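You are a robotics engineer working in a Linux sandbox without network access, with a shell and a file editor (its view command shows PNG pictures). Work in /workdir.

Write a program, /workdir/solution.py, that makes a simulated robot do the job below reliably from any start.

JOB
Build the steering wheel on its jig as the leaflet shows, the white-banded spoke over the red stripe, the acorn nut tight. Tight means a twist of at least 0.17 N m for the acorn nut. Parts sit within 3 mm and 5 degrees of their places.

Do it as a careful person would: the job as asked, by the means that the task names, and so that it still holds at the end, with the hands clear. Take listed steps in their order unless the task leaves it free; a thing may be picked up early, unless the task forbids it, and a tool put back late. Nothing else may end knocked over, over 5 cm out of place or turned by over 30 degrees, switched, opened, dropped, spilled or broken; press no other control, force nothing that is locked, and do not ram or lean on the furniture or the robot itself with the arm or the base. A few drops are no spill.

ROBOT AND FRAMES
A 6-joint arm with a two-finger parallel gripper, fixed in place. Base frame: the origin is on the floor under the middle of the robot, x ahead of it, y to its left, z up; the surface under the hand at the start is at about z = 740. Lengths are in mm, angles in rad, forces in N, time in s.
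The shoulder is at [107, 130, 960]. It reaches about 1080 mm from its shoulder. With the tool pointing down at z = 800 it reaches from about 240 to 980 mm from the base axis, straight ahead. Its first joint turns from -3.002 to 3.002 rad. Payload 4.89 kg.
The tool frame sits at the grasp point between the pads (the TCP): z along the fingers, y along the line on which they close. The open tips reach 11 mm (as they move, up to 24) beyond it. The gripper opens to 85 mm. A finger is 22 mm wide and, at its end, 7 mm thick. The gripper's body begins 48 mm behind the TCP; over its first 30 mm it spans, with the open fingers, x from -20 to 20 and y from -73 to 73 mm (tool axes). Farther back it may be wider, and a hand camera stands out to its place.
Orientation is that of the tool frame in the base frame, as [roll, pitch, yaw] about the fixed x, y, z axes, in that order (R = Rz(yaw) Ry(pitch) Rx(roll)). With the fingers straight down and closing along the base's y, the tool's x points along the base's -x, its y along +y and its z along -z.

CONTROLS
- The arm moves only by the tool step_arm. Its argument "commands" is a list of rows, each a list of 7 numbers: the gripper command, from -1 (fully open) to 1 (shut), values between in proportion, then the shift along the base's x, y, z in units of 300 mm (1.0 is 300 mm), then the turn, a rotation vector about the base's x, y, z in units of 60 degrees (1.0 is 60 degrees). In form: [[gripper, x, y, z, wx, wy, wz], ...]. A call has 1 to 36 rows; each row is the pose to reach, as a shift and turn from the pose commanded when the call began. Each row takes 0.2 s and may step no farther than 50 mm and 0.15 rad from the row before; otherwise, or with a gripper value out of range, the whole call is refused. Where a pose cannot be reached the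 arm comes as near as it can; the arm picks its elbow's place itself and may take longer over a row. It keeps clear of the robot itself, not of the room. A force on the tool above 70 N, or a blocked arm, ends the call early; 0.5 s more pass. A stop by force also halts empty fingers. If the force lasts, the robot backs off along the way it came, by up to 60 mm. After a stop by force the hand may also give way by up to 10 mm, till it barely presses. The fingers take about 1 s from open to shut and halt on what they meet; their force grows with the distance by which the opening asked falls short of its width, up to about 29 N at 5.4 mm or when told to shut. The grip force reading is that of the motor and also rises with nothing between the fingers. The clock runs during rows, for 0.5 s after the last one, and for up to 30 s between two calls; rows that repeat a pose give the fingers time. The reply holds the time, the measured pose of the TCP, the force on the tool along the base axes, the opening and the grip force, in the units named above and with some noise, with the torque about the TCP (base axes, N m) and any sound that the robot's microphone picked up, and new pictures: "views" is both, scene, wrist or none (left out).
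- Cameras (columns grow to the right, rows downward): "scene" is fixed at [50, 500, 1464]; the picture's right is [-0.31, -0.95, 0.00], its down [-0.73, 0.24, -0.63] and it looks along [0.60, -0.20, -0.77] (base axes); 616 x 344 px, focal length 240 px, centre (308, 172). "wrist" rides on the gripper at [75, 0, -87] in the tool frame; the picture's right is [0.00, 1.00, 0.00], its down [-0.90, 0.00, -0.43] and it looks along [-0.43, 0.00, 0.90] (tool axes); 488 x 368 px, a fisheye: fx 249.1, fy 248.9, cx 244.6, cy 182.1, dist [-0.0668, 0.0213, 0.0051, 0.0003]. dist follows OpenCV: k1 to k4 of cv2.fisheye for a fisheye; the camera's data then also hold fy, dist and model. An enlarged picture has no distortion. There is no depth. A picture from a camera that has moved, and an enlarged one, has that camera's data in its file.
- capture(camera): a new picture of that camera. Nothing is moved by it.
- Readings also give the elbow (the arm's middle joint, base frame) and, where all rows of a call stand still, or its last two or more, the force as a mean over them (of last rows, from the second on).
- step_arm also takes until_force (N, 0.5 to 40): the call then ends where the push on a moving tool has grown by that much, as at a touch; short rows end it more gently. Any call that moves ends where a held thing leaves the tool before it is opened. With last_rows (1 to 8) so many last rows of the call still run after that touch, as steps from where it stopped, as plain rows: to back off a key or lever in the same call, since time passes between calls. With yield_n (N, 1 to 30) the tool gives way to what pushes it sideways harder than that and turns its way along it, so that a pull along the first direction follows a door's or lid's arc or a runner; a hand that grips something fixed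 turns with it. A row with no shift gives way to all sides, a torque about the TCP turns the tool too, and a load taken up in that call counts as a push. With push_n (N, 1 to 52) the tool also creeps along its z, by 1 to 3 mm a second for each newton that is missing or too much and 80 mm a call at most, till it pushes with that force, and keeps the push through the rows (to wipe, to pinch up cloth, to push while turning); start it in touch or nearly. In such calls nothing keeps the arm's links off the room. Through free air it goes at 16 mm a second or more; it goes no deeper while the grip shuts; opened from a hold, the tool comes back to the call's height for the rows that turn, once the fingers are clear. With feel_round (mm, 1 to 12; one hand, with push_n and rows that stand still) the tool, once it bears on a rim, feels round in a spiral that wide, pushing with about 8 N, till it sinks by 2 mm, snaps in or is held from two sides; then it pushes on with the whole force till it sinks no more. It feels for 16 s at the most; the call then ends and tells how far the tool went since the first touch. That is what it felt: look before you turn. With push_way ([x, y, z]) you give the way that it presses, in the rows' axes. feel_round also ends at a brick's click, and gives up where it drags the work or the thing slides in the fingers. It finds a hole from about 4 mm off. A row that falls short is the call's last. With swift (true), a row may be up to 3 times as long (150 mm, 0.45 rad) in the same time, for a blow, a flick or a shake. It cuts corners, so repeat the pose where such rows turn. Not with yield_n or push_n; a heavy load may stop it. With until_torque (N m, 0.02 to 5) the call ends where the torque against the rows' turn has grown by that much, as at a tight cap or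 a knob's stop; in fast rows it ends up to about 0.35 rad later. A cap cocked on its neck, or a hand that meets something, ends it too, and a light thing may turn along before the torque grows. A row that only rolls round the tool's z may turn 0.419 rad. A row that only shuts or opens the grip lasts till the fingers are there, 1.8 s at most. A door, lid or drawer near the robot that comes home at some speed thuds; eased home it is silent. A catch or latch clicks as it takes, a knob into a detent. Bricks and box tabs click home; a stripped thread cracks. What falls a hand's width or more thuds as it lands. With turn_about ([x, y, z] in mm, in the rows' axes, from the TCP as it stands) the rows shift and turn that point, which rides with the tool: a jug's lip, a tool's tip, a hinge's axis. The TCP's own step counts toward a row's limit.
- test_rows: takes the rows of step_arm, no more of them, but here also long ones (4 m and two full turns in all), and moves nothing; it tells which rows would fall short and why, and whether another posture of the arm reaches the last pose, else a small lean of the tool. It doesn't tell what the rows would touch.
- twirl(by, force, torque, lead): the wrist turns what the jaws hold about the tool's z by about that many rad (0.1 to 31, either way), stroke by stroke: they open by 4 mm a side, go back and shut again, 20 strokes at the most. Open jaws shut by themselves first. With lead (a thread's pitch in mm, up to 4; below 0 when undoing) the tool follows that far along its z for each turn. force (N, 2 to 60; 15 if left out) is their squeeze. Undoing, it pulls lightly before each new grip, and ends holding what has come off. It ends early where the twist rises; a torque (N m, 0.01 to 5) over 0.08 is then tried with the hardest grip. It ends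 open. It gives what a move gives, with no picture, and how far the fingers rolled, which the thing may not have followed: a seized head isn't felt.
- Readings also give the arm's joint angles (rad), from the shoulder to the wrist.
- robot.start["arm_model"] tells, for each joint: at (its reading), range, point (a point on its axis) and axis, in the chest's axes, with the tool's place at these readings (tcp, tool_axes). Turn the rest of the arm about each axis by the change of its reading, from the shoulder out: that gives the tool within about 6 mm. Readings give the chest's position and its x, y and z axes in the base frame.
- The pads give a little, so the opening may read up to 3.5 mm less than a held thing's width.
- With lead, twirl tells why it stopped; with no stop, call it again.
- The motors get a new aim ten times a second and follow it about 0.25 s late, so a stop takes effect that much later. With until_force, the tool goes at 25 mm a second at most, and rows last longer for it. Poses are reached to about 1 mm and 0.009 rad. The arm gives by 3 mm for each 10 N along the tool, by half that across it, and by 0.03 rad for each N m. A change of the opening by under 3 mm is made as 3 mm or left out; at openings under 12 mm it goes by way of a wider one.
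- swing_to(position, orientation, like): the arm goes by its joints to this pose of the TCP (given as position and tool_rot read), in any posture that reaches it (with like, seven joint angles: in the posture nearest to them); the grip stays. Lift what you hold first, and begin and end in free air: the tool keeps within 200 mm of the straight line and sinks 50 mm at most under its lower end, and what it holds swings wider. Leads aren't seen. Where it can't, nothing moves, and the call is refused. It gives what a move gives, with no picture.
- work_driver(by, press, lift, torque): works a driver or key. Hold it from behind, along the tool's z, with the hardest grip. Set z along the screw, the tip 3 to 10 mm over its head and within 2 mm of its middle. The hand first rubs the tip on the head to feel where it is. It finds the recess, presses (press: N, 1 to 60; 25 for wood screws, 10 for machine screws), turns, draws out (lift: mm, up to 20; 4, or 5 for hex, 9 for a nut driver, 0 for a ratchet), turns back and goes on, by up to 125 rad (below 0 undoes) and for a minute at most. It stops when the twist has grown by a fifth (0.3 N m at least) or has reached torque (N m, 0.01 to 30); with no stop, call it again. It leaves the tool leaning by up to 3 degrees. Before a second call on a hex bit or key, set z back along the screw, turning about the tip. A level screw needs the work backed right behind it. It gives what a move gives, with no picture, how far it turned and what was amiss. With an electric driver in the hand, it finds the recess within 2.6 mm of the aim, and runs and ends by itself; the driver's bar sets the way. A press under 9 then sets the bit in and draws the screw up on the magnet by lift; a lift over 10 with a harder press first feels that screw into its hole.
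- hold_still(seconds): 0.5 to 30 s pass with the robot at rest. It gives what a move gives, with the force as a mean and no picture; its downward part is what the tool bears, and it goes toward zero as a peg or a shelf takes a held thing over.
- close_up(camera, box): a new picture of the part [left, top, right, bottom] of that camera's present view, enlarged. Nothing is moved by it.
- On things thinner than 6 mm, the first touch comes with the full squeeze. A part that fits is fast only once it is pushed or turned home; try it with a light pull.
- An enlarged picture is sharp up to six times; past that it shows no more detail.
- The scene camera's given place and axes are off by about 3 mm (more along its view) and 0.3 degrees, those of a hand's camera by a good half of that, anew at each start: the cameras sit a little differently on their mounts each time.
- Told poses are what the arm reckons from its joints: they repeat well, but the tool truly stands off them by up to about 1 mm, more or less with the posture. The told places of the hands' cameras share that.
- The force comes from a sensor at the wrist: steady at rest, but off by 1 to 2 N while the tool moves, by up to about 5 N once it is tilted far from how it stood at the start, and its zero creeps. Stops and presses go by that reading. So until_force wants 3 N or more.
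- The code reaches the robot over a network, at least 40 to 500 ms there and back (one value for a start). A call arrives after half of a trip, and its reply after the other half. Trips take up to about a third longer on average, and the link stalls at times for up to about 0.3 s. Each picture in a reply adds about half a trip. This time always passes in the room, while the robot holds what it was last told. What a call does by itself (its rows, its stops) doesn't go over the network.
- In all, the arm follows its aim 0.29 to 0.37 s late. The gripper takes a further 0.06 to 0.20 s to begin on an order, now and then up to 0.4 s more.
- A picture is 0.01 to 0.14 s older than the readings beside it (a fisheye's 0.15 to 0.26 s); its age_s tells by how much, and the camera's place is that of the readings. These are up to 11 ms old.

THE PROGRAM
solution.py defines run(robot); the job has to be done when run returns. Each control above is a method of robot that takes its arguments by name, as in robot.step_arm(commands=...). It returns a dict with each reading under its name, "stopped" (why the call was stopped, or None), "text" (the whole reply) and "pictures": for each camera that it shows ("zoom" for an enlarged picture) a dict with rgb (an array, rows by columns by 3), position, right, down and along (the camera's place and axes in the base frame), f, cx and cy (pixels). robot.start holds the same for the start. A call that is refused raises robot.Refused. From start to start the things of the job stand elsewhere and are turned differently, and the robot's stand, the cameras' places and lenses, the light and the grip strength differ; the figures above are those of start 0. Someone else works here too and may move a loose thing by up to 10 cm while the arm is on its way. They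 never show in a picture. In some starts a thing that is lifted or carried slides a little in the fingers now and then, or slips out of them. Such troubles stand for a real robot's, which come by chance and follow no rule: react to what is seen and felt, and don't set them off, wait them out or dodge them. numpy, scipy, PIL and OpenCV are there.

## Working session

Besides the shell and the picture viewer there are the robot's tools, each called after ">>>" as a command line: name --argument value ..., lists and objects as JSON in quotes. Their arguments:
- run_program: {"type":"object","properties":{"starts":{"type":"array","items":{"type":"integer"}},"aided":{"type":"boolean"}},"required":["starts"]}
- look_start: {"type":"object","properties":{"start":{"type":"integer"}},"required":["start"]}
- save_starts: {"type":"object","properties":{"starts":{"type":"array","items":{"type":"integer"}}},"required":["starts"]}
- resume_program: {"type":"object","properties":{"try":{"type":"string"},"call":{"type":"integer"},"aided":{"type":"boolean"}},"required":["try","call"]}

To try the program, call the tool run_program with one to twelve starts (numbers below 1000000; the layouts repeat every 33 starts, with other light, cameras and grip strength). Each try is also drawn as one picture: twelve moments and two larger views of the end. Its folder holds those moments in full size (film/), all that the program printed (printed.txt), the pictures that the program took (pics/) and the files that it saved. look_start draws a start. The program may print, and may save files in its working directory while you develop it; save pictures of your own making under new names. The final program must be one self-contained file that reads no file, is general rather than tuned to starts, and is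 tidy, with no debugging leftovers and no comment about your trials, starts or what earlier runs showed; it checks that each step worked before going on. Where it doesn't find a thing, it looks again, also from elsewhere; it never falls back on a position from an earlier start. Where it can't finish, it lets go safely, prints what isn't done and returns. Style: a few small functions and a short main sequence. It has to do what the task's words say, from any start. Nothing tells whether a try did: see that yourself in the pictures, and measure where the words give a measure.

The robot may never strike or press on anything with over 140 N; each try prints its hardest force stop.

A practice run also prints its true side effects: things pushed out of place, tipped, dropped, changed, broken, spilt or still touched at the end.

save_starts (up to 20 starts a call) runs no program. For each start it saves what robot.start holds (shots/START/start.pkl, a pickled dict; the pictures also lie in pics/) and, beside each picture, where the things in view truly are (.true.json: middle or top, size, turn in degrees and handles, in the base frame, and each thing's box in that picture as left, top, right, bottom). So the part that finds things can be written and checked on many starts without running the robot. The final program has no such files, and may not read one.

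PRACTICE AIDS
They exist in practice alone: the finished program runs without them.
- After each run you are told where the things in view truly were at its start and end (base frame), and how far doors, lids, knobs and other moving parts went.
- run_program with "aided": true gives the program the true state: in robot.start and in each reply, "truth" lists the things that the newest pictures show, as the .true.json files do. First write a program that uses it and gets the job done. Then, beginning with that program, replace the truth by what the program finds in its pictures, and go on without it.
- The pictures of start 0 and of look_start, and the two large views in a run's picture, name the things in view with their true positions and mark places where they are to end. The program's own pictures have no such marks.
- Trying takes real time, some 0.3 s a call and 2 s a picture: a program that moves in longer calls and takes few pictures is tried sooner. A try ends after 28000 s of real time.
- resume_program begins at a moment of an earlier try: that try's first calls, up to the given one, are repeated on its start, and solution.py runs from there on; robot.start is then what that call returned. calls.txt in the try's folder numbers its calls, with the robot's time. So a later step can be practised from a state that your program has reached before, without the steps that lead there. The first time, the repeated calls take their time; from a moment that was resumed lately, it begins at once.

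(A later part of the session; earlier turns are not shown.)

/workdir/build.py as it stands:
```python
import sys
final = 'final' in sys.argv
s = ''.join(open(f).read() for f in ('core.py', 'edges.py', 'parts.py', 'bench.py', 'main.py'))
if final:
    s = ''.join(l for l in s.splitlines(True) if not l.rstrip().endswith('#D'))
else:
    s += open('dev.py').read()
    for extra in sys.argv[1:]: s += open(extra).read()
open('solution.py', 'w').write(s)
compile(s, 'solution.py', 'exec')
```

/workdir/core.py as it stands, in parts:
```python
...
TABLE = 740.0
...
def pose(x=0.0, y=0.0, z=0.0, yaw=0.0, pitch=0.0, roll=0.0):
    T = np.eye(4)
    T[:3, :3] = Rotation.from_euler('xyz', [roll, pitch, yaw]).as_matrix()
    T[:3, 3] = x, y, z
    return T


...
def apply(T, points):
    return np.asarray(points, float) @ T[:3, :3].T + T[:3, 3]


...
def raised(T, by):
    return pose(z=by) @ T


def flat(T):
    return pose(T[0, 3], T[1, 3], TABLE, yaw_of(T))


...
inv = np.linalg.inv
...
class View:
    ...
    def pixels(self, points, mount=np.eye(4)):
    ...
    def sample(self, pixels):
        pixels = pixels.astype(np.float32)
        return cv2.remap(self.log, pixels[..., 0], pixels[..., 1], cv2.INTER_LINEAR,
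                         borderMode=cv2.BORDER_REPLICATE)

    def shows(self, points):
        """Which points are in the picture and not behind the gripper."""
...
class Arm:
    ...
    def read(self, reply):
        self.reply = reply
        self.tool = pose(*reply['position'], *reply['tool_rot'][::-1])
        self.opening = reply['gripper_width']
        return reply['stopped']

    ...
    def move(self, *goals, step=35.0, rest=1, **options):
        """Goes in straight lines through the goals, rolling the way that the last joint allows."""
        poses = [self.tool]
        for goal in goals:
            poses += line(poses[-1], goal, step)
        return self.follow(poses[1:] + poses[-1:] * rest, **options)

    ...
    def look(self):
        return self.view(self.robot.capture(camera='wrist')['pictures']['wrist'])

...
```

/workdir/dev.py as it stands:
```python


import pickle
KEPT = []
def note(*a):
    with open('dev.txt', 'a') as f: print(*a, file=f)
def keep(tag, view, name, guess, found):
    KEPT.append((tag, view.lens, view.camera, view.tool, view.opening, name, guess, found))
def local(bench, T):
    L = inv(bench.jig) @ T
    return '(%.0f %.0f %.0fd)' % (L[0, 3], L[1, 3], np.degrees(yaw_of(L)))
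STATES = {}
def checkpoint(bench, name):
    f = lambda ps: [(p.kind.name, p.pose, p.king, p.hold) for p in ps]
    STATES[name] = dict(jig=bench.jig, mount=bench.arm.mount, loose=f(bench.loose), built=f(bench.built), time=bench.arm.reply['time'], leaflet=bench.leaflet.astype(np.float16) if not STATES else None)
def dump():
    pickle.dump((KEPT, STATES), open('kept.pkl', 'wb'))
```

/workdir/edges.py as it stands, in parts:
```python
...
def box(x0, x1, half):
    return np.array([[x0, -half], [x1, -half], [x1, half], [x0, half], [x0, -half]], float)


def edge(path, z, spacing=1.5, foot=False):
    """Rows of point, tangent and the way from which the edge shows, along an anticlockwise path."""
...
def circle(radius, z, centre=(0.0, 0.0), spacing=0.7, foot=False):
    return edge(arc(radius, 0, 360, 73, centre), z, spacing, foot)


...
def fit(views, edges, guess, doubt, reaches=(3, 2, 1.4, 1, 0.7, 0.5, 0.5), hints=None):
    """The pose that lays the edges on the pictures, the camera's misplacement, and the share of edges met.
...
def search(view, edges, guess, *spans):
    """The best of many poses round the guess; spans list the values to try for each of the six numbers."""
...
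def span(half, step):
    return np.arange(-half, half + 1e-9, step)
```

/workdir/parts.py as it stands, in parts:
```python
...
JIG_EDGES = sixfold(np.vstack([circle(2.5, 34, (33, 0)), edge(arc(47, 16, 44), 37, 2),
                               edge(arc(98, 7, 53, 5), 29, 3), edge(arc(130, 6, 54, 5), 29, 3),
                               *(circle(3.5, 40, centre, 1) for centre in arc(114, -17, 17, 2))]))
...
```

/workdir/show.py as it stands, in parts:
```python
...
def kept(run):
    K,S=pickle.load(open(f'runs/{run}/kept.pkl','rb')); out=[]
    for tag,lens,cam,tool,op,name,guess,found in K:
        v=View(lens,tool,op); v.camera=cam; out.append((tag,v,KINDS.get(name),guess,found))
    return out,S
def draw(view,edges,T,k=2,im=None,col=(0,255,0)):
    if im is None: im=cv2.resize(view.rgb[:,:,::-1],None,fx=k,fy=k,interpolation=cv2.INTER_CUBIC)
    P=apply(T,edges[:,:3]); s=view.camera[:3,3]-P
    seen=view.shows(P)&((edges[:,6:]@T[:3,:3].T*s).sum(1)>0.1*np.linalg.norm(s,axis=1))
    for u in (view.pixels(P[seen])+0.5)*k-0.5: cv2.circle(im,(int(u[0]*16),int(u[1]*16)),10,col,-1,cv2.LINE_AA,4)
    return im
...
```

>>> run_program --starts '[3]'

```text
start 3: the program ran to its end; ended at 505 s after 307 calls; force stops 0; side effects: wh felloe1 is still touched; picture: runs/010_start3/film.png
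truly, at the start (base frame, mm): king spoke middle [213.0, 507.0, 749.0], turned 113.0 degrees; wheel spoke middle [301.0, 357.0, 749.0], turned -140.0 degrees; wheel spoke middle [270.0, 566.0, 749.0], turned 130.0 degrees; wheel spoke middle [405.0, 634.0, 749.0], turned 171.0 degrees; wheel spoke middle [495.0, 516.0, 749.0], turned -126.0 degrees; wheel spoke middle [107.0, 480.0, 749.0], turned 147.0 degrees; rim felloe middle [552.0, 26.0, 749.0], turned 70.0 degrees; rim felloe middle [685.0, -87.0, 749.0], turned 57.0 degrees; rim felloe middle [634.0, 80.0, 749.0], turned 47.0 degrees; rim felloe middle [756.0, -50.0, 749.0], turned 45.0 degrees; rim felloe middle [698.0, 111.0, 749.0], turned 46.0 degrees; rim felloe middle [858.0, -3.0, 749.0], turned -8.0 degrees; hub plate middle [748.0, 269.0, 748.0], turned 108.0 degrees; acorn nut middle [896.0, 159.0, 753.0], turned 62.0 degrees
truly, at the end (base frame, mm): king spoke middle [585.0, 373.0, 769.0], turned 45.0 degrees; wheel spoke middle [409.0, 326.0, 769.0], turned 165.0 degrees; wheel spoke middle [436.0, 224.0, 769.0], turned -135.0 degrees; wheel spoke middle [537.0, 197.0, 769.0], turned -75.0 degrees; wheel spoke middle [483.0, 400.0, 769.0], turned 105.0 degrees; wheel spoke middle [612.0, 271.0, 769.0], turned -15.0 degrees; rim felloe middle [406.0, 327.0, 778.0], turned 165.0 degrees; rim felloe middle [538.0, 195.0, 801.0], turned -75.0 degrees; rim felloe middle [586.0, 374.0, 778.0], turned 45.0 degrees; rim felloe middle [435.0, 223.0, 778.0], turned -135.0 degrees; rim felloe middle [482.0, 402.0, 778.0], turned 104.0 degrees; hub plate middle [748.0, 269.0, 748.0], turned 108.0 degrees; acorn nut middle [896.0, 159.0, 753.0], turned 62.0 degrees; leaflet middle [824.0, 517.0,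 873.0], turned -43.0 degrees
Not done: the felloe does not go into its place
```

```bash
cd /workdir; cat runs/010_start3/dev.txt | grep -v "approach\|gripped\|lined" | cut -c1-100; python show.py 010_start3 | cut -c1-200
```

```text
jig [509.9 298.6] [-1.1  1.1 -4.5] 14
king spoke 37.7
     free [0.08 0.51 0.05] [ -0. -16.   3.] 0.73
  in hand [ 0.5   0.52 -0.01] [ 0. -0.  3.] 0.71
     free [ 0.43  0.48 -0.35] [ 0. -8.  1.] 0.83
  in hand [ 0.44  0.49 -0.04] [ 0. -0.  1.] 0.79
  down [ 0.35 -1.14  8.77] True [0.1, -0.5, 0.8] [0.06, -0.01, 0.01]
     free [ 0.1   0.32 -0.29] [  0. -14.  -1.] 0.83
  in hand [ 0.2   0.17 -0.02] [ 0. -1.  0.] 0.81
  pressed [-0.43  0.52  7.57] True
  sits [-1.07  1.05 -0.09] [-0.  2. -3.] 0.54
spoke 2 78.7
     free [-0.13 -0.46 -0.24] [-0.  1. -3.] 0.79
  in hand [-0.15 -0.44 -0.03] [-0.  0. -3.] 0.78
     free [-1.85  0.18  0.8 ] [ 0. 51.  1.] 0.47
  in hand [-0.19  0.34  0.01] [ 0. -0.  8.] 0.52
  down [-0.98 -0.04  6.9 ] True [-0.1, -0.5, 1.2] [0.03, -0.04, 0.04]
     free [-1.13 -0.05  2.54] [ -0. -41.   2.] 0.8
  in hand [-0.23 -0.25  0.  ] [-0. -0. -1.] 0.61
  pressed [ 0.35  0.18 -0.53] True
  sits [0.55 0.14 0.19] [-1. -4. -0.] 0.72
spoke 3 121.7
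     free [ 1.69  0.43 -4.45] [ -0. 211.  -1.] 0.57
  in hand [-0.22  0.29 -0.02] [ 0. -0. -3.] 0.67
     free [1.19 0.22 7.14] [  0. 200.   3.] 0.47
  in hand [ 0.08  0.12 -0.02] [0. 0. 2.] 0.75
  down [ 0.1  -0.46  7.24] True [-0.1, -0.3, 1.1] [0.04, -0.06, 0.01]
     free [ 2.47 -0.01  5.28] [  0. 209.   1.] 0.49
  in hand [-0.01 -0.16 -0.02] [-0.  0. -1.] 0.76
  pressed [ 0.36 -0.   -0.53] True
  sits [ 0.45 -0.22  0.89] [-2. 10.  3.] 0.73
spoke 4 156.3
     free [ 0.23  0.04 -1.77] [  0. -25.  -4.] 0.79
  in hand [ 0.55 -0.23  0.04] [-0. -1. -0.] 0.71
     free [ 0.45 -0.74 -0.04] [ -0. -15.  -3.] 0.77
  in hand [ 0.69 -0.52  0.01] [-0. -0. -6.] 0.77
  down [0.41 0.5  7.74] True [0.4, 0.2, 0.7] [0.0, -0.01, 0.01]
     free [-0.01 -0.35 -0.  ] [ -0. -14.   2.] 0.74
  in hand [ 0.07 -0.23  0.03] [-0. -0.  0.] 0.69
  pressed [-0.31  0.25 -0.63] True
  sits [ 0.42 -0.09 -0.06] [ 0. -1. -1.] 0.81
spoke 5 199.4
     free [ 0.08 -0.45 -0.51] [ -0. -15.  -4.] 0.69
  in hand [ 0.08 -0.39 -0.01] [-0. -0. -5.] 0.7
     free [ 1.16  0.03 -0.6 ] [ -0. -13.  -1.] 0.8
  in hand [ 1.21 -0.01 -0.02] [-0. -0. -1.] 0.76
  down [ 0.12 -0.03  9.45] True [-0.2, 0.2, 0.9] [-0.02, -0.05, 0.02]
     free [ 0.25 -0.17 -1.28] [ -0. -25.   1.] 0.59
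  in hand [ 0.23  0.05 -0.02] [-0. -0. -3.] 0.66
  pressed [0.5  0.48 7.87] True
  sits [-0.3   0.48  0.3 ] [-1.  4. -4.] 0.51
spoke 6 249.6
     free [-0.14 -0.13 -0.97] [ -0. -24.   1.] 0.79
  in hand [-0.05 -0.21 -0.01] [-0. -0.  3.] 0.67
     free [ 1.76  0.24 -0.12] [ -0. -55.   2.] 0.73
  in hand [ 1.76  0.24 -0.12] [ -0. -55.   2.] 0.73
  down [-0.28 -0.23  7.91] True [0.0, 0.4, 1.3] [-0.01, -0.07, 0.0]
     free [ 0.11 -0.18 -0.12] [-0. -7. -0.] 0.69
  in hand [ 0.13 -0.26  0.01] [-0. -0.  1.] 0.64
  pressed [-0.2   0.17 -0.63] True
  sits [-0.24 -0.15  0.33] [-1. -4. -4.] 0.66
felloe 1 287.8
     free [0.48 0.02 0.41] [ 0. -2. -2.] 0.8
  in hand [ 0.67 -0.    0.02] [ 0.  0. -1.] 0.79
     free [-0.31  0.33 -0.47] [ 0.  0. -0.] 0.84
  in hand [-0.51  0.38 -0.03] [ 0. -0. -1.] 0.85
  down [ 0.53 -0.5  15.82] True [-0.1, -0.2, 0.8] [0.05, -0.03, 0.01]
     free [ 0.13 -0.67  0.06] [-0. -3. -0.] 0.82
  in hand [ 0.2  -0.66 -0.01] [-0. -0. -0.] 0.81
     free [-0.14  0.22  0.02] [ 0. -4.  0.] 0.84
  in hand [-0.06  0.24 -0.02] [ 0. -0. -0.] 0.85
  down [-0.11  0.55 15.45] True [-0.1, 0.0, 0.9] [-0.01, -0.01, 0.0]
     free [ 0.09 -0.01 -0.17] [ 0. -2.  0.] 0.84
  in hand [ 0.05  0.02 -0.03] [ 0. -0. -0.] 0.84
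     free [-0.14  0.11  0.08] [ 0. -1.  1.] 0.84
  in hand [-0.08  0.11  0.  ] [ 0. -0.  1.] 0.84
  down [-0.36 -0.66  6.78] True [0.2, 0.3, 1.3] [0.0, 0.01, 0.01]
     free [ 0.12  0.05 -0.05] [0. 2. 1.] 0.83
  in hand [0.06 0.05 0.  ] [0. 0. 1.] 0.83
  pressed [-0.33 -0.08 -0.73] False
  sits [-0.63 -0.03  0.15] [0. 1. 6.] 0.85
felloe 2 340.2
     free [ 4.49  0.6  -5.14] [ 0. 27. -3.] 0.67
  in hand [ 0.39  1.22 -0.03] [ 0. -0.  1.] 0.82
     free [-1.14  0.53  0.66] [ 0. -9.  2.] 0.85
  in hand [-0.69  0.51  0.01] [ 0. -0.  2.] 0.85
  down [-0.69  0.46  7.13] True [0.6, 0.2, 1.0] [0.0, -0.02, 0.0]
     free [-0.05  0.25 -0.07] [ 0. -4. -1.] 0.84
  in hand [ 0.01  0.28 -0.01] [ 0. -0. -2.] 0.83
  pressed [ 0.05  0.58 -0.53] True
  sits [ 0.16  0.39 -0.36] [-1.  1. -7.] 0.84
felloe 3 376.6
     free [ 4.28  0.74 -4.24] [ 0.  8. -4.] 0.66
  in hand [ 0.02  1.34 -0.02] [ 0. -0.  3.] 0.83
     free [0.03 0.32 5.45] [ 0. -1. -3.] 0.93
  in hand [0.03 0.32 5.45] [ 0. -1. -3.] 0.93
  down [ 0.4  -0.34  1.97] True [0.5, -0.3, 0.8] [0.03, 0.06, 0.0]
     free [-0.06 -0.31  0.12] [ 0. -4. -1.] 0.91
  in hand [ 0.03 -0.29 -0.  ] [ 0. -0. -1.] 0.9
  pressed [-0.94 -0.   -0.53] True
  sits [ 0.39 -0.1  -0.12] [-1.  1.  8.] 0.85
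felloe 4 413.2
     free [-0.28 -0.6   0.04] [ -0. -13.   3.] 0.78
  in hand [ 0.08 -0.69 -0.05] [-0. -0.  6.] 0.85
     free [ 1.29 -0.02  3.05] [-0. -5. -1.] 0.85
  in hand [2.91 0.29 0.06] [ 0.  1. -5.] 0.7
  down [ 0.   -0.51 13.41] True [-0.5, -0.3, -0.2] [0.08, -0.02, -0.01]
     free [-1.47 -0.14  2.47] [-0. -0.  3.] 0.83
  in hand [-0.42  0.12  0.06] [ 0.  0. -2.] 0.72
     free [-0.93 -0.38  2.16] [-0.  0.  3.] 0.84
  in hand [ 0.13 -0.14  0.06] [ 0.  0. -1.] 0.7
  down [ 0.33 -0.65  7.06] True [-0.1, 0.2, 1.1] [0.01, -0.07, -0.01]
     free [-1.03 -0.23  2.47] [-0. -4.  5.] 0.81
  in hand [ 0.15 -0.    0.05] [0. 0. 0.] 0.7
  pressed [-0.01 -0.25 -0.43] True
  sits [-0.44 -0.   -0.01] [-1.  1. -6.] 0.82
felloe 5 461.9
     free [ 0.16  0.66 -0.5 ] [ 0. -5. -3.] 0.81
  in hand [ 0.14  0.75 -0.05] [ 0. -0. -6.] 0.8
     free [-5.06 -0.64  4.92] [ -0. -57.   3.] 0.64
  in hand [-1.03 -1.02 -0.04] [-0. -0. -2.] 0.82
  down [ 0.64 -0.09 16.39] True [0.1, 0.4, 0.9] [-0.08, -0.02, 0.0]
     free [ 0.03 -0.18  0.03] [ 0. -4.  0.] 0.84
  in hand [ 0.1  -0.16 -0.01] [ 0. -0.  0.] 0.84
     free [-0.81  0.17  0.36] [  0. -10.   0.] 0.85
  in hand [-0.45  0.19 -0.03] [ 0. -0. -0.] 0.87
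  down [ 0.16  0.51 16.64] True [-0.3, 0.8, 2.1] [-0.02, -0.01, 0.0]
     free [-0.02 -0.22  0.24] [ 0. -5.  1.] 0.85
  in hand [ 0.14 -0.21  0.01] [-0. -0.  1.] 0.85
     free [-0.14  0.23 -0.05] [ 0. -5.  1.] 0.87
  in hand [-0.09  0.27 -0.03] [ 0. -0.  0.] 0.88
  down [ 0.05 -0.44 16.47] True [-0.4, 0.2, 0.0] [-0.03, -0.07, 0.0]
     free [ 0.14 -0.03  0.05] [ 0. -0.  0.] 0.83
  in hand [ 0.16 -0.03  0.01] [0. 0. 0.] 0.84
  TROUBLE the felloe does not go into its place None (-57 -99 -30d) 816.2
[(0, 'hand', 'sp'), (1, 'hand', 'sp'), (2, 'hand', 'sp'), (3, 'seated', 'sp'), (4, 'hand', 'sp'), (5, 'hand', 'sp'), (6, 'hand', 'sp'), (7, 'seated', 'sp'), (8, 'hand', 'sp'), (9, 'hand', 'sp'), (10, 
```

```bash
cd /workdir && python - <<'EOF'
exec(open('show.py').read().split("if __name__")[0])
K,S=kept('010_start3'); print(len(K),[(i,k[0][0]) for i,k in enumerate(K) if i>22])
EOF
python show.py 010_start3 25 26 47 48
```

```text
53 [(23, 's'), (24, 'h'), (25, 'h'), (26, 'h'), (27, 'h'), (28, 'h'), (29, 'h'), (30, 'h'), (31, 's'), (32, 'h'), (33, 'h'), (34, 'h'), (35, 's'), (36, 'h'), (37, 'h'), (38, 'h'), (39, 's'), (40, 'h'), (41, 'h'), (42, 'h'), (43, 'h'), (44, 'h'), (45, 's'), (46, 'h'), (47, 'h'), (48, 'h'), (49, 'h'), (50, 'h'), (51, 'h'), (52, 'h')]
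```

View /workdir/m.png

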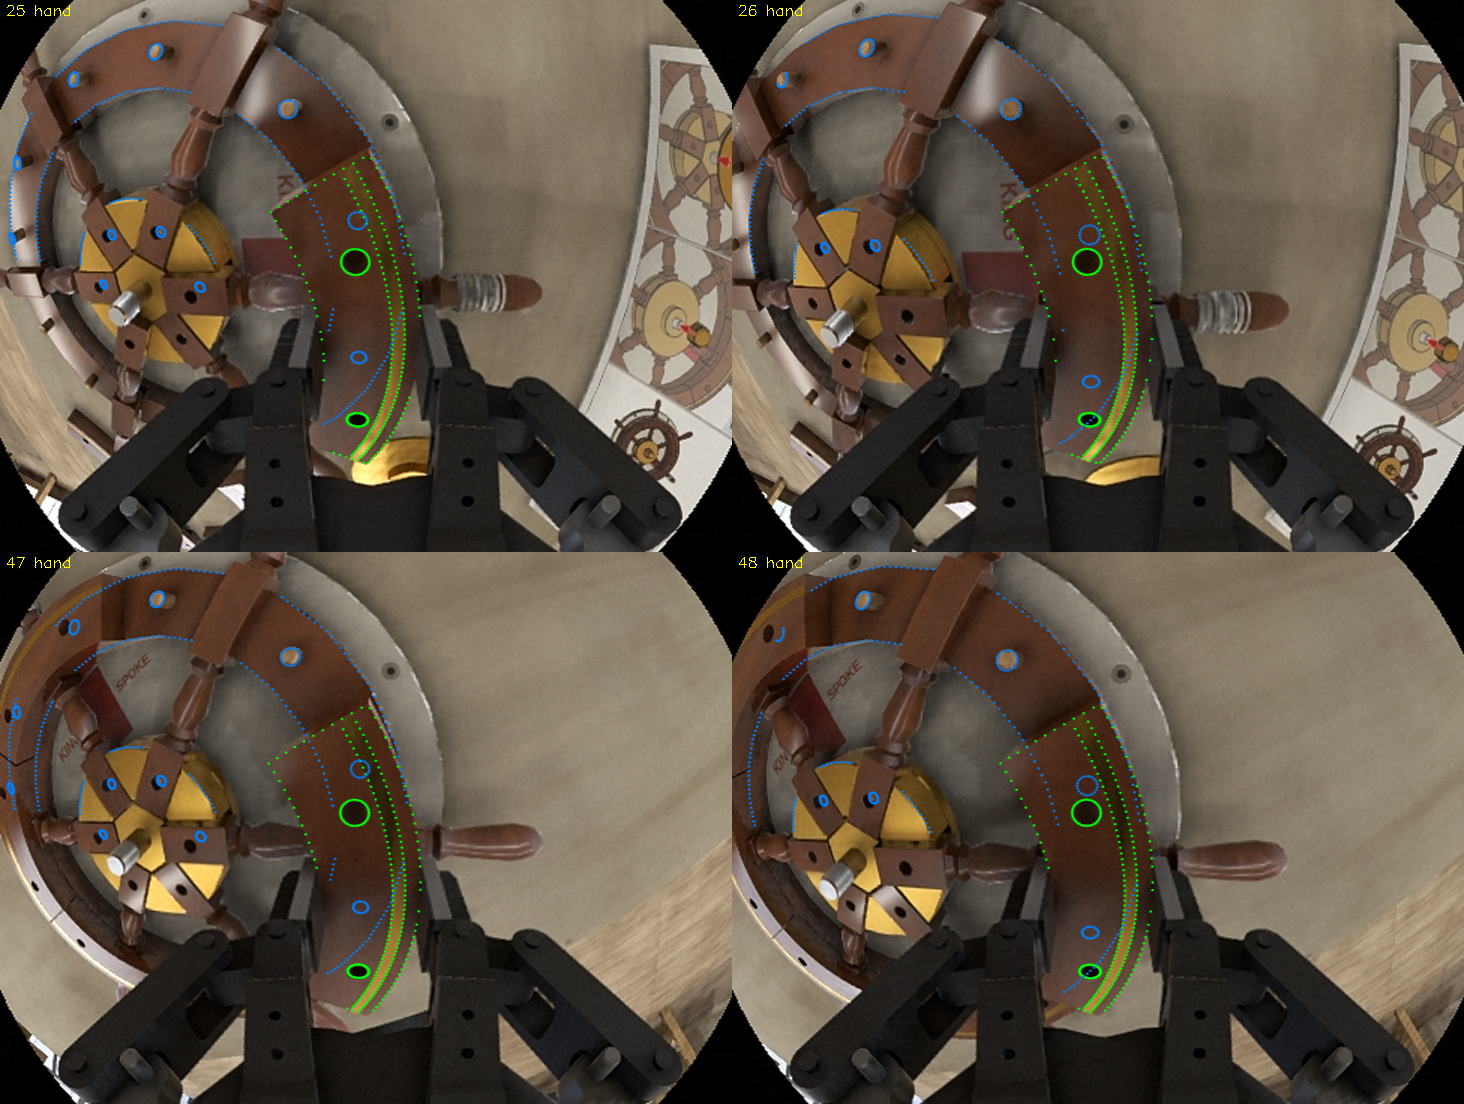

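```bash
cd /workdir && cat > t6.py <<'EOF'
exec(open('show.py').read().split("if __name__")[0])
K,S=kept('010_start3'); jig=S['king spoke']['jig']
ims=[]
for i in (1,2,3,23,25,47):
    tag,v,kind,g,f=K[i]
    # dowel closest in angle ~35deg
    best=[]
    for k in range(6):
        for a in (-17,17):
            c=apply(jig@pose(yaw=k*np.pi/3+np.radians(a)),[114,0,40]); s=v.camera[:3,3]-c
            if v.shows(c[None])[0]: best.append((abs(np.degrees(np.arccos(s[2]/np.linalg.norm(s)))-35),c))
    c=min(best,key=lambda b:b[0])[1]; u=v.pixels(c); k=10
    im=cv2.resize(v.rgb[:,:,::-1],None,fx=k,fy=k,interpolation=cv2.INTER_CUBIC); im=cv2.convertScaleAbs(im,alpha=1.8)
    for z,col in ((29,(0,255,0)),(41,(255,128,0)),(45,(0,0,255))):
        draw(v,circle(3.5,z,spacing=.6),pose(c[0],c[1],TABLE),k,im,col)
    x,y=(u*k).astype(int); im=cv2.copyMakeBorder(im,300,300,300,300,0); ims.append(im[y+100:y+500,x+100:x+500])
cv2.imwrite('m.png',np.vstack([np.hstack(ims[:3]),np.hstack(ims[3:])]))
EOF
python t6.py
```

```text
(no output)
```

View /workdir/m.png

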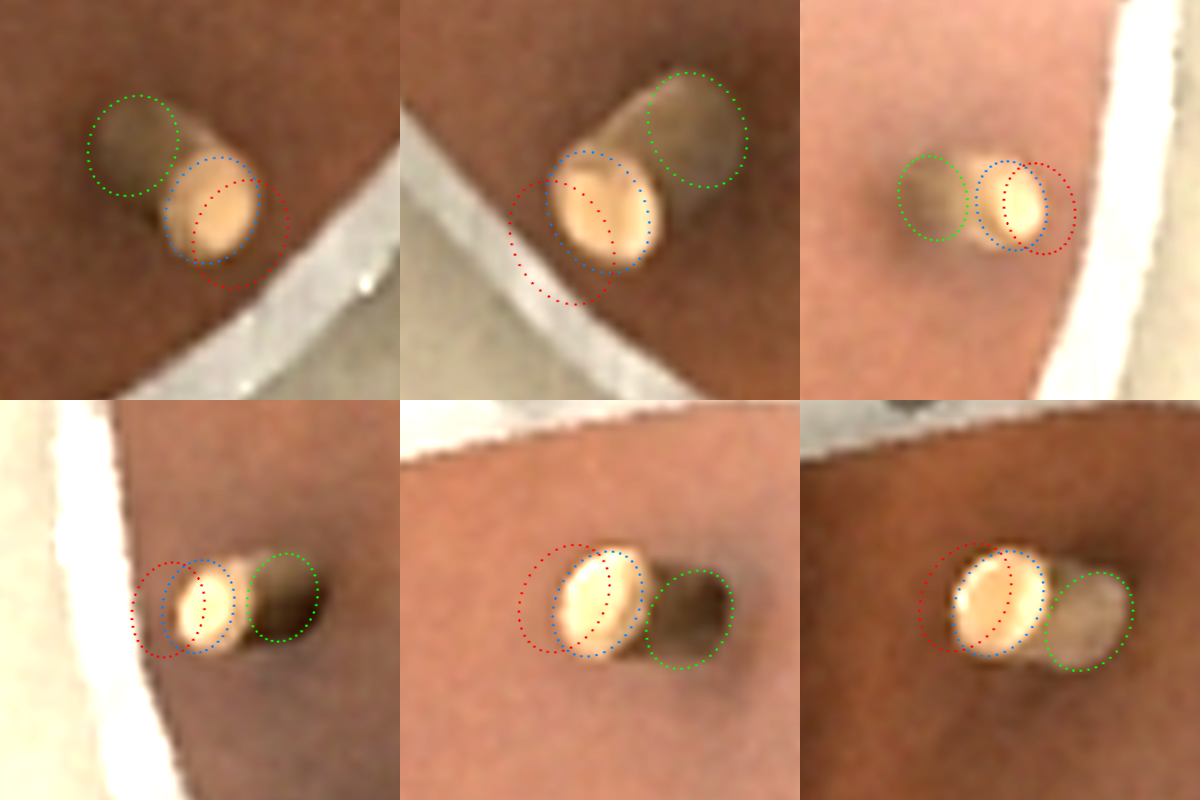

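```bash
cd /workdir && awk '$2>470 && $2<500' runs/010_start3/calls.txt | tr '\n' ';'; awk '$2>60 && $2<80' runs/010_start3/calls.txt | tr '\n' ';'
```

```text
282 470.8 s step_arm;283 473.1 s step_arm;284 474.7 s step_arm;285 474.9 s capture;286 476.7 s step_arm;287 482.1 s step_arm;288 482.3 s capture;289 484.2 s step_arm;290 485.4 s step_arm;291 486.6 s step_arm;292 488.1 s step_arm;293 489.6 s step_arm;294 489.7 s capture;295 491.6 s step_arm;296 491.7 s capture;297 493.6 s step_arm;298 495.2 s step_arm;299 495.3 s capture;300 497.1 s step_arm;301 497.3 s capture;302 499.2 s step_arm;30 63.0 s step_arm;31 63.1 s capture;32 64.8 s step_arm;33 66.0 s step_arm;34 67.2 s step_arm;35 68.5 s step_arm;36 70.5 s step_arm;37 70.6 s capture;38 72.5 s step_arm;39 73.9 s step_arm;40 75.6 s step_arm;41 77.3 s step_arm;42 78.7 s step_arm;43 78.8 s capture;
```

```bash
cd /workdir && cat > exp_stop.py <<'EOF'

def run(robot):
    arm = Arm(robot); arm.grip = 1.0
    T = arm.tool.copy()
    def rep(tag): r = arm.reply; print(tag, (arm.tool - T)[:3, 3].round(1), r['contact_force'], r['wrist_torque'], round(r['time'], 1), r['stopped'])
    rep('start')
    for k in range(3):
        arm.move(raised(T, -25), step=3, until_force=5); rep('down')
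        arm.move(T); rep('up')
    print(arm.reply['text'])
EOF
python build.py exp_stop.py
```

```text
(no output)
```

>>> resume_program --try "010_start3" --call 292

```text
start 3: the program ran to its end; ended at 496 s after 6 calls; force stops 0; side effects: wh felloe1 is still touched; picture: runs/011_start3/film.png
truly, at the start (base frame, mm): king spoke middle [213.0, 507.0, 749.0], turned 113.0 degrees; wheel spoke middle [301.0, 357.0, 749.0], turned -140.0 degrees; wheel spoke middle [270.0, 566.0, 749.0], turned 130.0 degrees; wheel spoke middle [405.0, 634.0, 749.0], turned 171.0 degrees; wheel spoke middle [495.0, 516.0, 749.0], turned -126.0 degrees; wheel spoke middle [107.0, 480.0, 749.0], turned 147.0 degrees; rim felloe middle [552.0, 26.0, 749.0], turned 70.0 degrees; rim felloe middle [685.0, -87.0, 749.0], turned 57.0 degrees; rim felloe middle [634.0, 80.0, 749.0], turned 47.0 degrees; rim felloe middle [756.0, -50.0, 749.0], turned 45.0 degrees; rim felloe middle [698.0, 111.0, 749.0], turned 46.0 degrees; rim felloe middle [858.0, -3.0, 749.0], turned -8.0 degrees; hub plate middle [748.0, 269.0, 748.0], turned 108.0 degrees; acorn nut middle [896.0, 159.0, 753.0], turned 62.0 degrees
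truly, at the end (base frame, mm): king spoke middle [585.0, 373.0, 769.0], turned 45.0 degrees; wheel spoke middle [409.0, 326.0, 769.0], turned 165.0 degrees; wheel spoke middle [436.0, 224.0, 769.0], turned -135.0 degrees; wheel spoke middle [538.0, 197.0, 769.0], turned -75.0 degrees; wheel spoke middle [483.0, 400.0, 769.0], turned 105.0 degrees; wheel spoke middle [612.0, 271.0, 769.0], turned -15.0 degrees; rim felloe middle [406.0, 327.0, 778.0], turned 165.0 degrees; rim felloe middle [537.0, 194.0, 799.0], turned -75.0 degrees; rim felloe middle [586.0, 374.0, 778.0], turned 45.0 degrees; rim felloe middle [435.0, 223.0, 778.0], turned -135.0 degrees; rim felloe middle [482.0, 402.0, 778.0], turned 104.0 degrees; rim felloe middle [858.0, -3.0, 749.0], turned -8.0 degrees; hub plate middle [748.0, 269.0, 748.0], turned 108.0 degrees; acorn nut middle [896.0, 159.0, 753.0], turned 62.0 degrees; leaflet middle [824.0, 517.0, 873.0], turned -43.0 degrees
start [0. 0. 0.] [-0.1, 0.3, 0.1] [-0.04, -0.01, 0.0] 488.1 None
down [ 0.4  0.  -4.6] [0.1, 0.4, 0.9] [-0.08, -0.02, 0.0] 489.6 stopped in row 4: the force on the tool changed by as much as was asked; the commanded pose now lies on the row's line, as far along as the tool got
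up [ 0.2  0.8 -0.1] [-0.2, 0.1, -0.3] [-0.03, -0.02, 0.0] 490.8 None
down [ 0.2  0.5 -4.5] [-0.2, 0.9, 0.8] [-0.1, -0.04, -0.01] 492.3 stopped in row 5: the force on the tool changed by as much as was asked; the commanded pose now lies on the row's line, as far along as the tool got
up [-0.7 -0.4 -0.6] [-0.3, 0.1, -0.4] [-0.01, -0.03, -0.01] 493.6 None
down [-0.5 -0.3 -5. ] [-0.2, -0.1, 0.1] [0.01, -0.02, -0.01] 495.1 stopped in row 4: the force on the tool changed by as much as was asked; the commanded pose now lies on the row's line, as far along as the tool got
up [-0.3 -0.3  0.1] [0.0, 0.4, -0.7] [-0.05, 0.01, -0.01] 496.3 None
time: 496.3
position: [538.9, 187.4, 814.6]
tool_rot: [-3.138, 0.0, 0.255]
contact_force: [0.0, 0.4, -0.7]
wrist_torque: [-0.05, 0.01, -0.01]
gripper_width: 32.3
finger_force: 23.6
joint angles: [0.108, 0.353, 0.0, 2.1, 2.45, 1.567, 2.993]
elbow: [205.0, 23.1, 1359.1]
joints allow a turn about the tool's z of: [0.0, -5.934]
chest position: [0.1, -0.0, 960.0]
chest axes: [[1.0, 0.0, 0.0], [0.0, 1.0, 0.0], [0.0, 0.0, 1.0]]
```

```bash
cd /workdir && cat > exp_stop.py <<'EOF'

def run(robot):
    arm = Arm(robot); arm.grip = 1.0
    T = arm.tool.copy()
    def rep(tag): r = arm.reply; print(tag, (arm.tool - T)[:3, 3].round(1), r['contact_force'], r['wrist_torque'], (r['stopped'] or '')[:18])
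    for k in range(3):
        arm.move(raised(T, 30)); arm.move(raised(T, 5), step=3, until_force=5); rep('air')
    arm.move(T)
    for k in range(1, 8):
        arm.move(raised(T, -k)); rep(f'at {k}')
    w = arm.look(); cv2.imwrite('a.png', robot.close_up(camera='wrist', box=[150, 60, 330, 330])['pictures']['zoom']['rgb'][..., ::-1])
EOF
python build.py exp_stop.py
```

```text
(no output)
```

>>> resume_program --try "010_start3" --call 292

```text
start 3: the program ran to its end; ended at 511 s after 16 calls; force stops 0; side effects: wh spoke3 is still touched; wh felloe1 is still touched; picture: runs/012_start3/film.png
truly, at the start (base frame, mm): king spoke middle [213.0, 507.0, 749.0], turned 113.0 degrees; wheel spoke middle [301.0, 357.0, 749.0], turned -140.0 degrees; wheel spoke middle [270.0, 566.0, 749.0], turned 130.0 degrees; wheel spoke middle [405.0, 634.0, 749.0], turned 171.0 degrees; wheel spoke middle [495.0, 516.0, 749.0], turned -126.0 degrees; wheel spoke middle [107.0, 480.0, 749.0], turned 147.0 degrees; rim felloe middle [552.0, 26.0, 749.0], turned 70.0 degrees; rim felloe middle [685.0, -87.0, 749.0], turned 57.0 degrees; rim felloe middle [634.0, 80.0, 749.0], turned 47.0 degrees; rim felloe middle [756.0, -50.0, 749.0], turned 45.0 degrees; rim felloe middle [698.0, 111.0, 749.0], turned 46.0 degrees; rim felloe middle [858.0, -3.0, 749.0], turned -8.0 degrees; hub plate middle [748.0, 269.0, 748.0], turned 108.0 degrees; acorn nut middle [896.0, 159.0, 753.0], turned 62.0 degrees
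truly, at the end (base frame, mm): king spoke middle [585.0, 373.0, 769.0], turned 45.0 degrees; wheel spoke middle [409.0, 326.0, 769.0], turned 165.0 degrees; wheel spoke middle [436.0, 224.0, 769.0], turned -135.0 degrees; wheel spoke middle [538.0, 197.0, 777.0], turned -75.0 degrees; wheel spoke middle [483.0, 400.0, 769.0], turned 105.0 degrees; wheel spoke middle [612.0, 271.0, 769.0], turned -15.0 degrees; rim felloe middle [406.0, 327.0, 778.0], turned 165.0 degrees; rim felloe middle [538.0, 194.0, 794.0], turned -76.0 degrees; rim felloe middle [586.0, 374.0, 778.0], turned 45.0 degrees; rim felloe middle [435.0, 223.0, 778.0], turned -135.0 degrees; rim felloe middle [482.0, 402.0, 778.0], turned 104.0 degrees; rim felloe middle [858.0, -3.0, 749.0], turned -8.0 degrees; hub plate middle [748.0, 269.0, 748.0], turned 108.0 degrees; acorn nut middle [896.0, 159.0, 753.0], turned 62.0 degrees; leaflet middle [824.0, 517.0, 873.0], turned -43.0 degrees
air [ 0.3 -0.1  4.8] [-0.5, -0.1, 0.0] [0.01, -0.08, 0.0] 
air [-0.2  0.5  4.9] [-0.1, 0.1, -0.2] [-0.01, -0.01, 0.01] 
air [-0.1  0.1  5.4] [-0.2, -0.3, 0.2] [0.04, -0.02, 0.01] 
at 1 [ 0.5  0.4 -1.5] [-0.4, 0.3, 0.0] [-0.04, -0.05, -0.01] 
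at 2 [-0.6 -0.1 -1.3] [-0.1, 0.2, -0.1] [-0.03, -0.01, 0.0] 
at 3 [ 0.4  0.5 -3.6] [0.0, -0.3, 0.0] [0.03, -0.01, 0.0] 
at 4 [ 0.  -0.7 -3.8] [0.0, 0.1, 0.0] [-0.02, -0.01, 0.02] 
at 5 [ 0.1 -0.5 -4.7] [-0.2, 0.0, 1.5] [-0.02, -0.04, 0.02] 
at 6 [ 0.   0.  -4.7] [0.0, -1.5, 5.7] [-0.06, 0.02, 0.04] 
at 7 [ 0.3  0.  -4.8] [-0.6, -2.6, 10.7] [-0.2, 0.04, 0.04]
```

View /workdir/runs/012_start3/a.png

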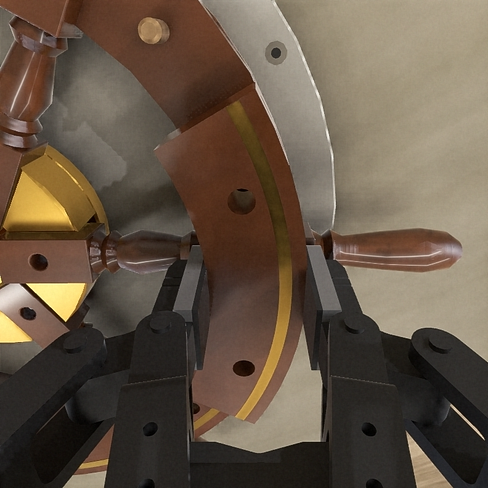

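```bash
cd /workdir && cat > t7.py <<'EOF'
exec(open('show.py').read().split("if __name__")[0])
K,S=kept('010_start3'); jig=S['king spoke']['jig']
ims=[]
N=np.vstack([edge([[98,y],[130,y]],29,1) for y in(-10,10)])
for i,kk in ((3,0),(19,4),(7,1),(15,3),(23,5)):
    tag,v,kind,g,f=K[i]; J=jig@pose(yaw=kk*np.pi/3)
    T,sc=search(v,kind.edges,g,span(3,1),span(3,1),span(6,1)+4,0,span(.1,.02),0); T,_,sh=fit([v],kind.edges,T,[2,2,2,.03,.03,.02],(1.4,1,.7,.5,.5))
    Tj,_,shj=fit([v],JIG_EDGES,J,[2,2,.05,.001,.001,.003],(1.4,1,.7,.5,.5))
    d=inv(g)@T; print(i,d[:3,3].round(2),(1000*cv2.Rodrigues(d[:3,:3])[0].ravel()).round(),round(float(sh),2),'jig',(inv(J)@Tj)[:3,3].round(2),round(float(shj),2))
    k=6; im=cv2.resize(v.rgb[:,:,::-1],None,fx=k,fy=k,interpolation=cv2.INTER_CUBIC); im=cv2.convertScaleAbs(im,alpha=2)
    draw(v,N,J,k,im,(255,128,0)); x,y=(v.pixels(apply(J,[80,0,35]))*k).astype(int)
    ims.append(im[y-600:y+400,x-150:x+150] if y>600 else im[:1000,x-150:x+150])
cv2.imwrite('m.png',np.hstack(ims))
EOF
python t7.py
```

```text
3 [1.34 0.45 6.39] [-13. -33.  -7.] 0.63 jig [-0.14 -0.02  0.01] 0.81
19 [0.19 0.1  9.68] [  1. -26.  -6.] 0.74 jig [ 0.14 -0.68  0.01] 0.84
7 [0.78 0.3  0.83] [  5. -22.   1.] 0.73 jig [0.03 0.12 0.  ] 0.87
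15 [ 0.67 -0.18  0.39] [ -2. -19.  -2.] 0.8 jig [-0.14 -0.05 -0.02] 0.86
23 [ 0.47 -0.15 -0.2 ] [ -3. -48.  -5.] 0.79 jig [-0.3   0.26 -0.04] 0.77
```

View /workdir/m.png

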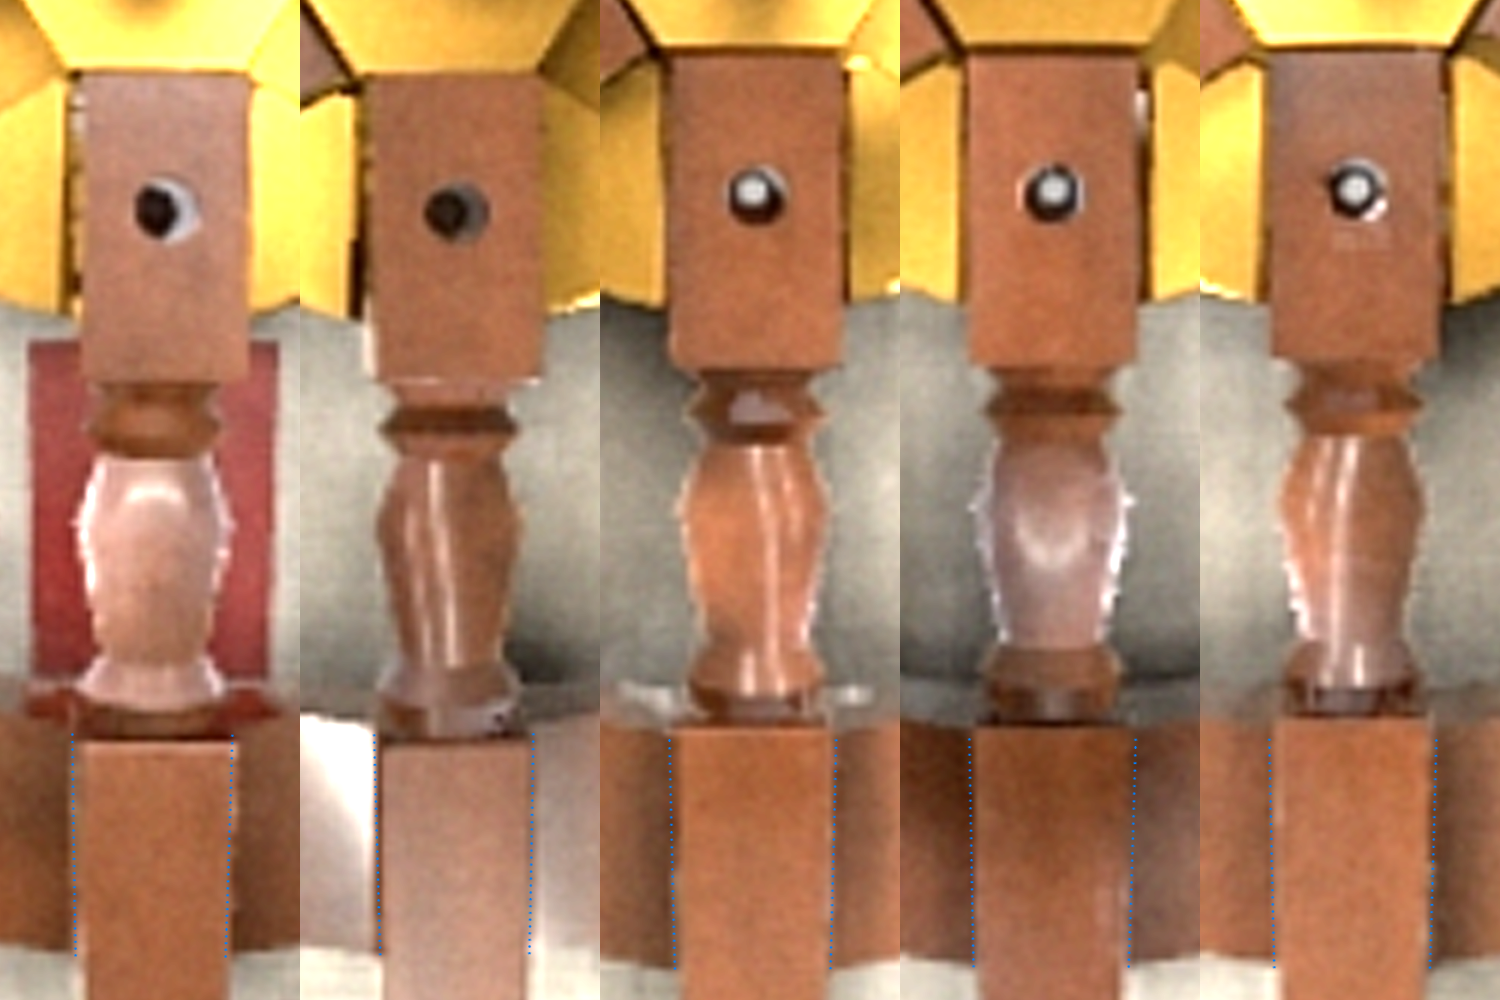

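```bash
cd /workdir && cat > t8.py <<'EOF'
exec(open('show.py').read().split("if __name__")[0])
K,S=kept('010_start3')
# gradient profile along the spoke's centre line (top face z=18), for pictures with the spoke on the bench
xs=np.arange(-92,40,0.1); ims=[]
for i in (0,4,12,16,20,8):
    tag,v,kind,g,f=K[i]
    T,_,sh=fit([v],np.vstack([circle(3.5,18,(-72,0),.4),edge(box(-87.5,-53,9),18)]) if i!=8 else kind.edges,flat(f),[2,2,.01,.001,.001,.01],(1,.7,.5,.5))
    X,Y=np.meshgrid(np.arange(-92,92,0.125),np.arange(-12,12,.125))
    P=apply(T,np.stack([X,Y,X*0+18],-1)); im=np.exp(v.sample(v.pixels(P)))-12
    im=(im*2.2).clip(0,255).astype(np.uint8)[...,::-1].copy()
    for x in (-87.5,-53,-11.5,30): c=int((x+92)*8); im[:25,c]=(0,255,0); im[-25:,c]=(0,255,0)
    ims.append(im)
cv2.imwrite('m.png',np.vstack(ims))
EOF
python t8.py
```

```text
(no output)
```

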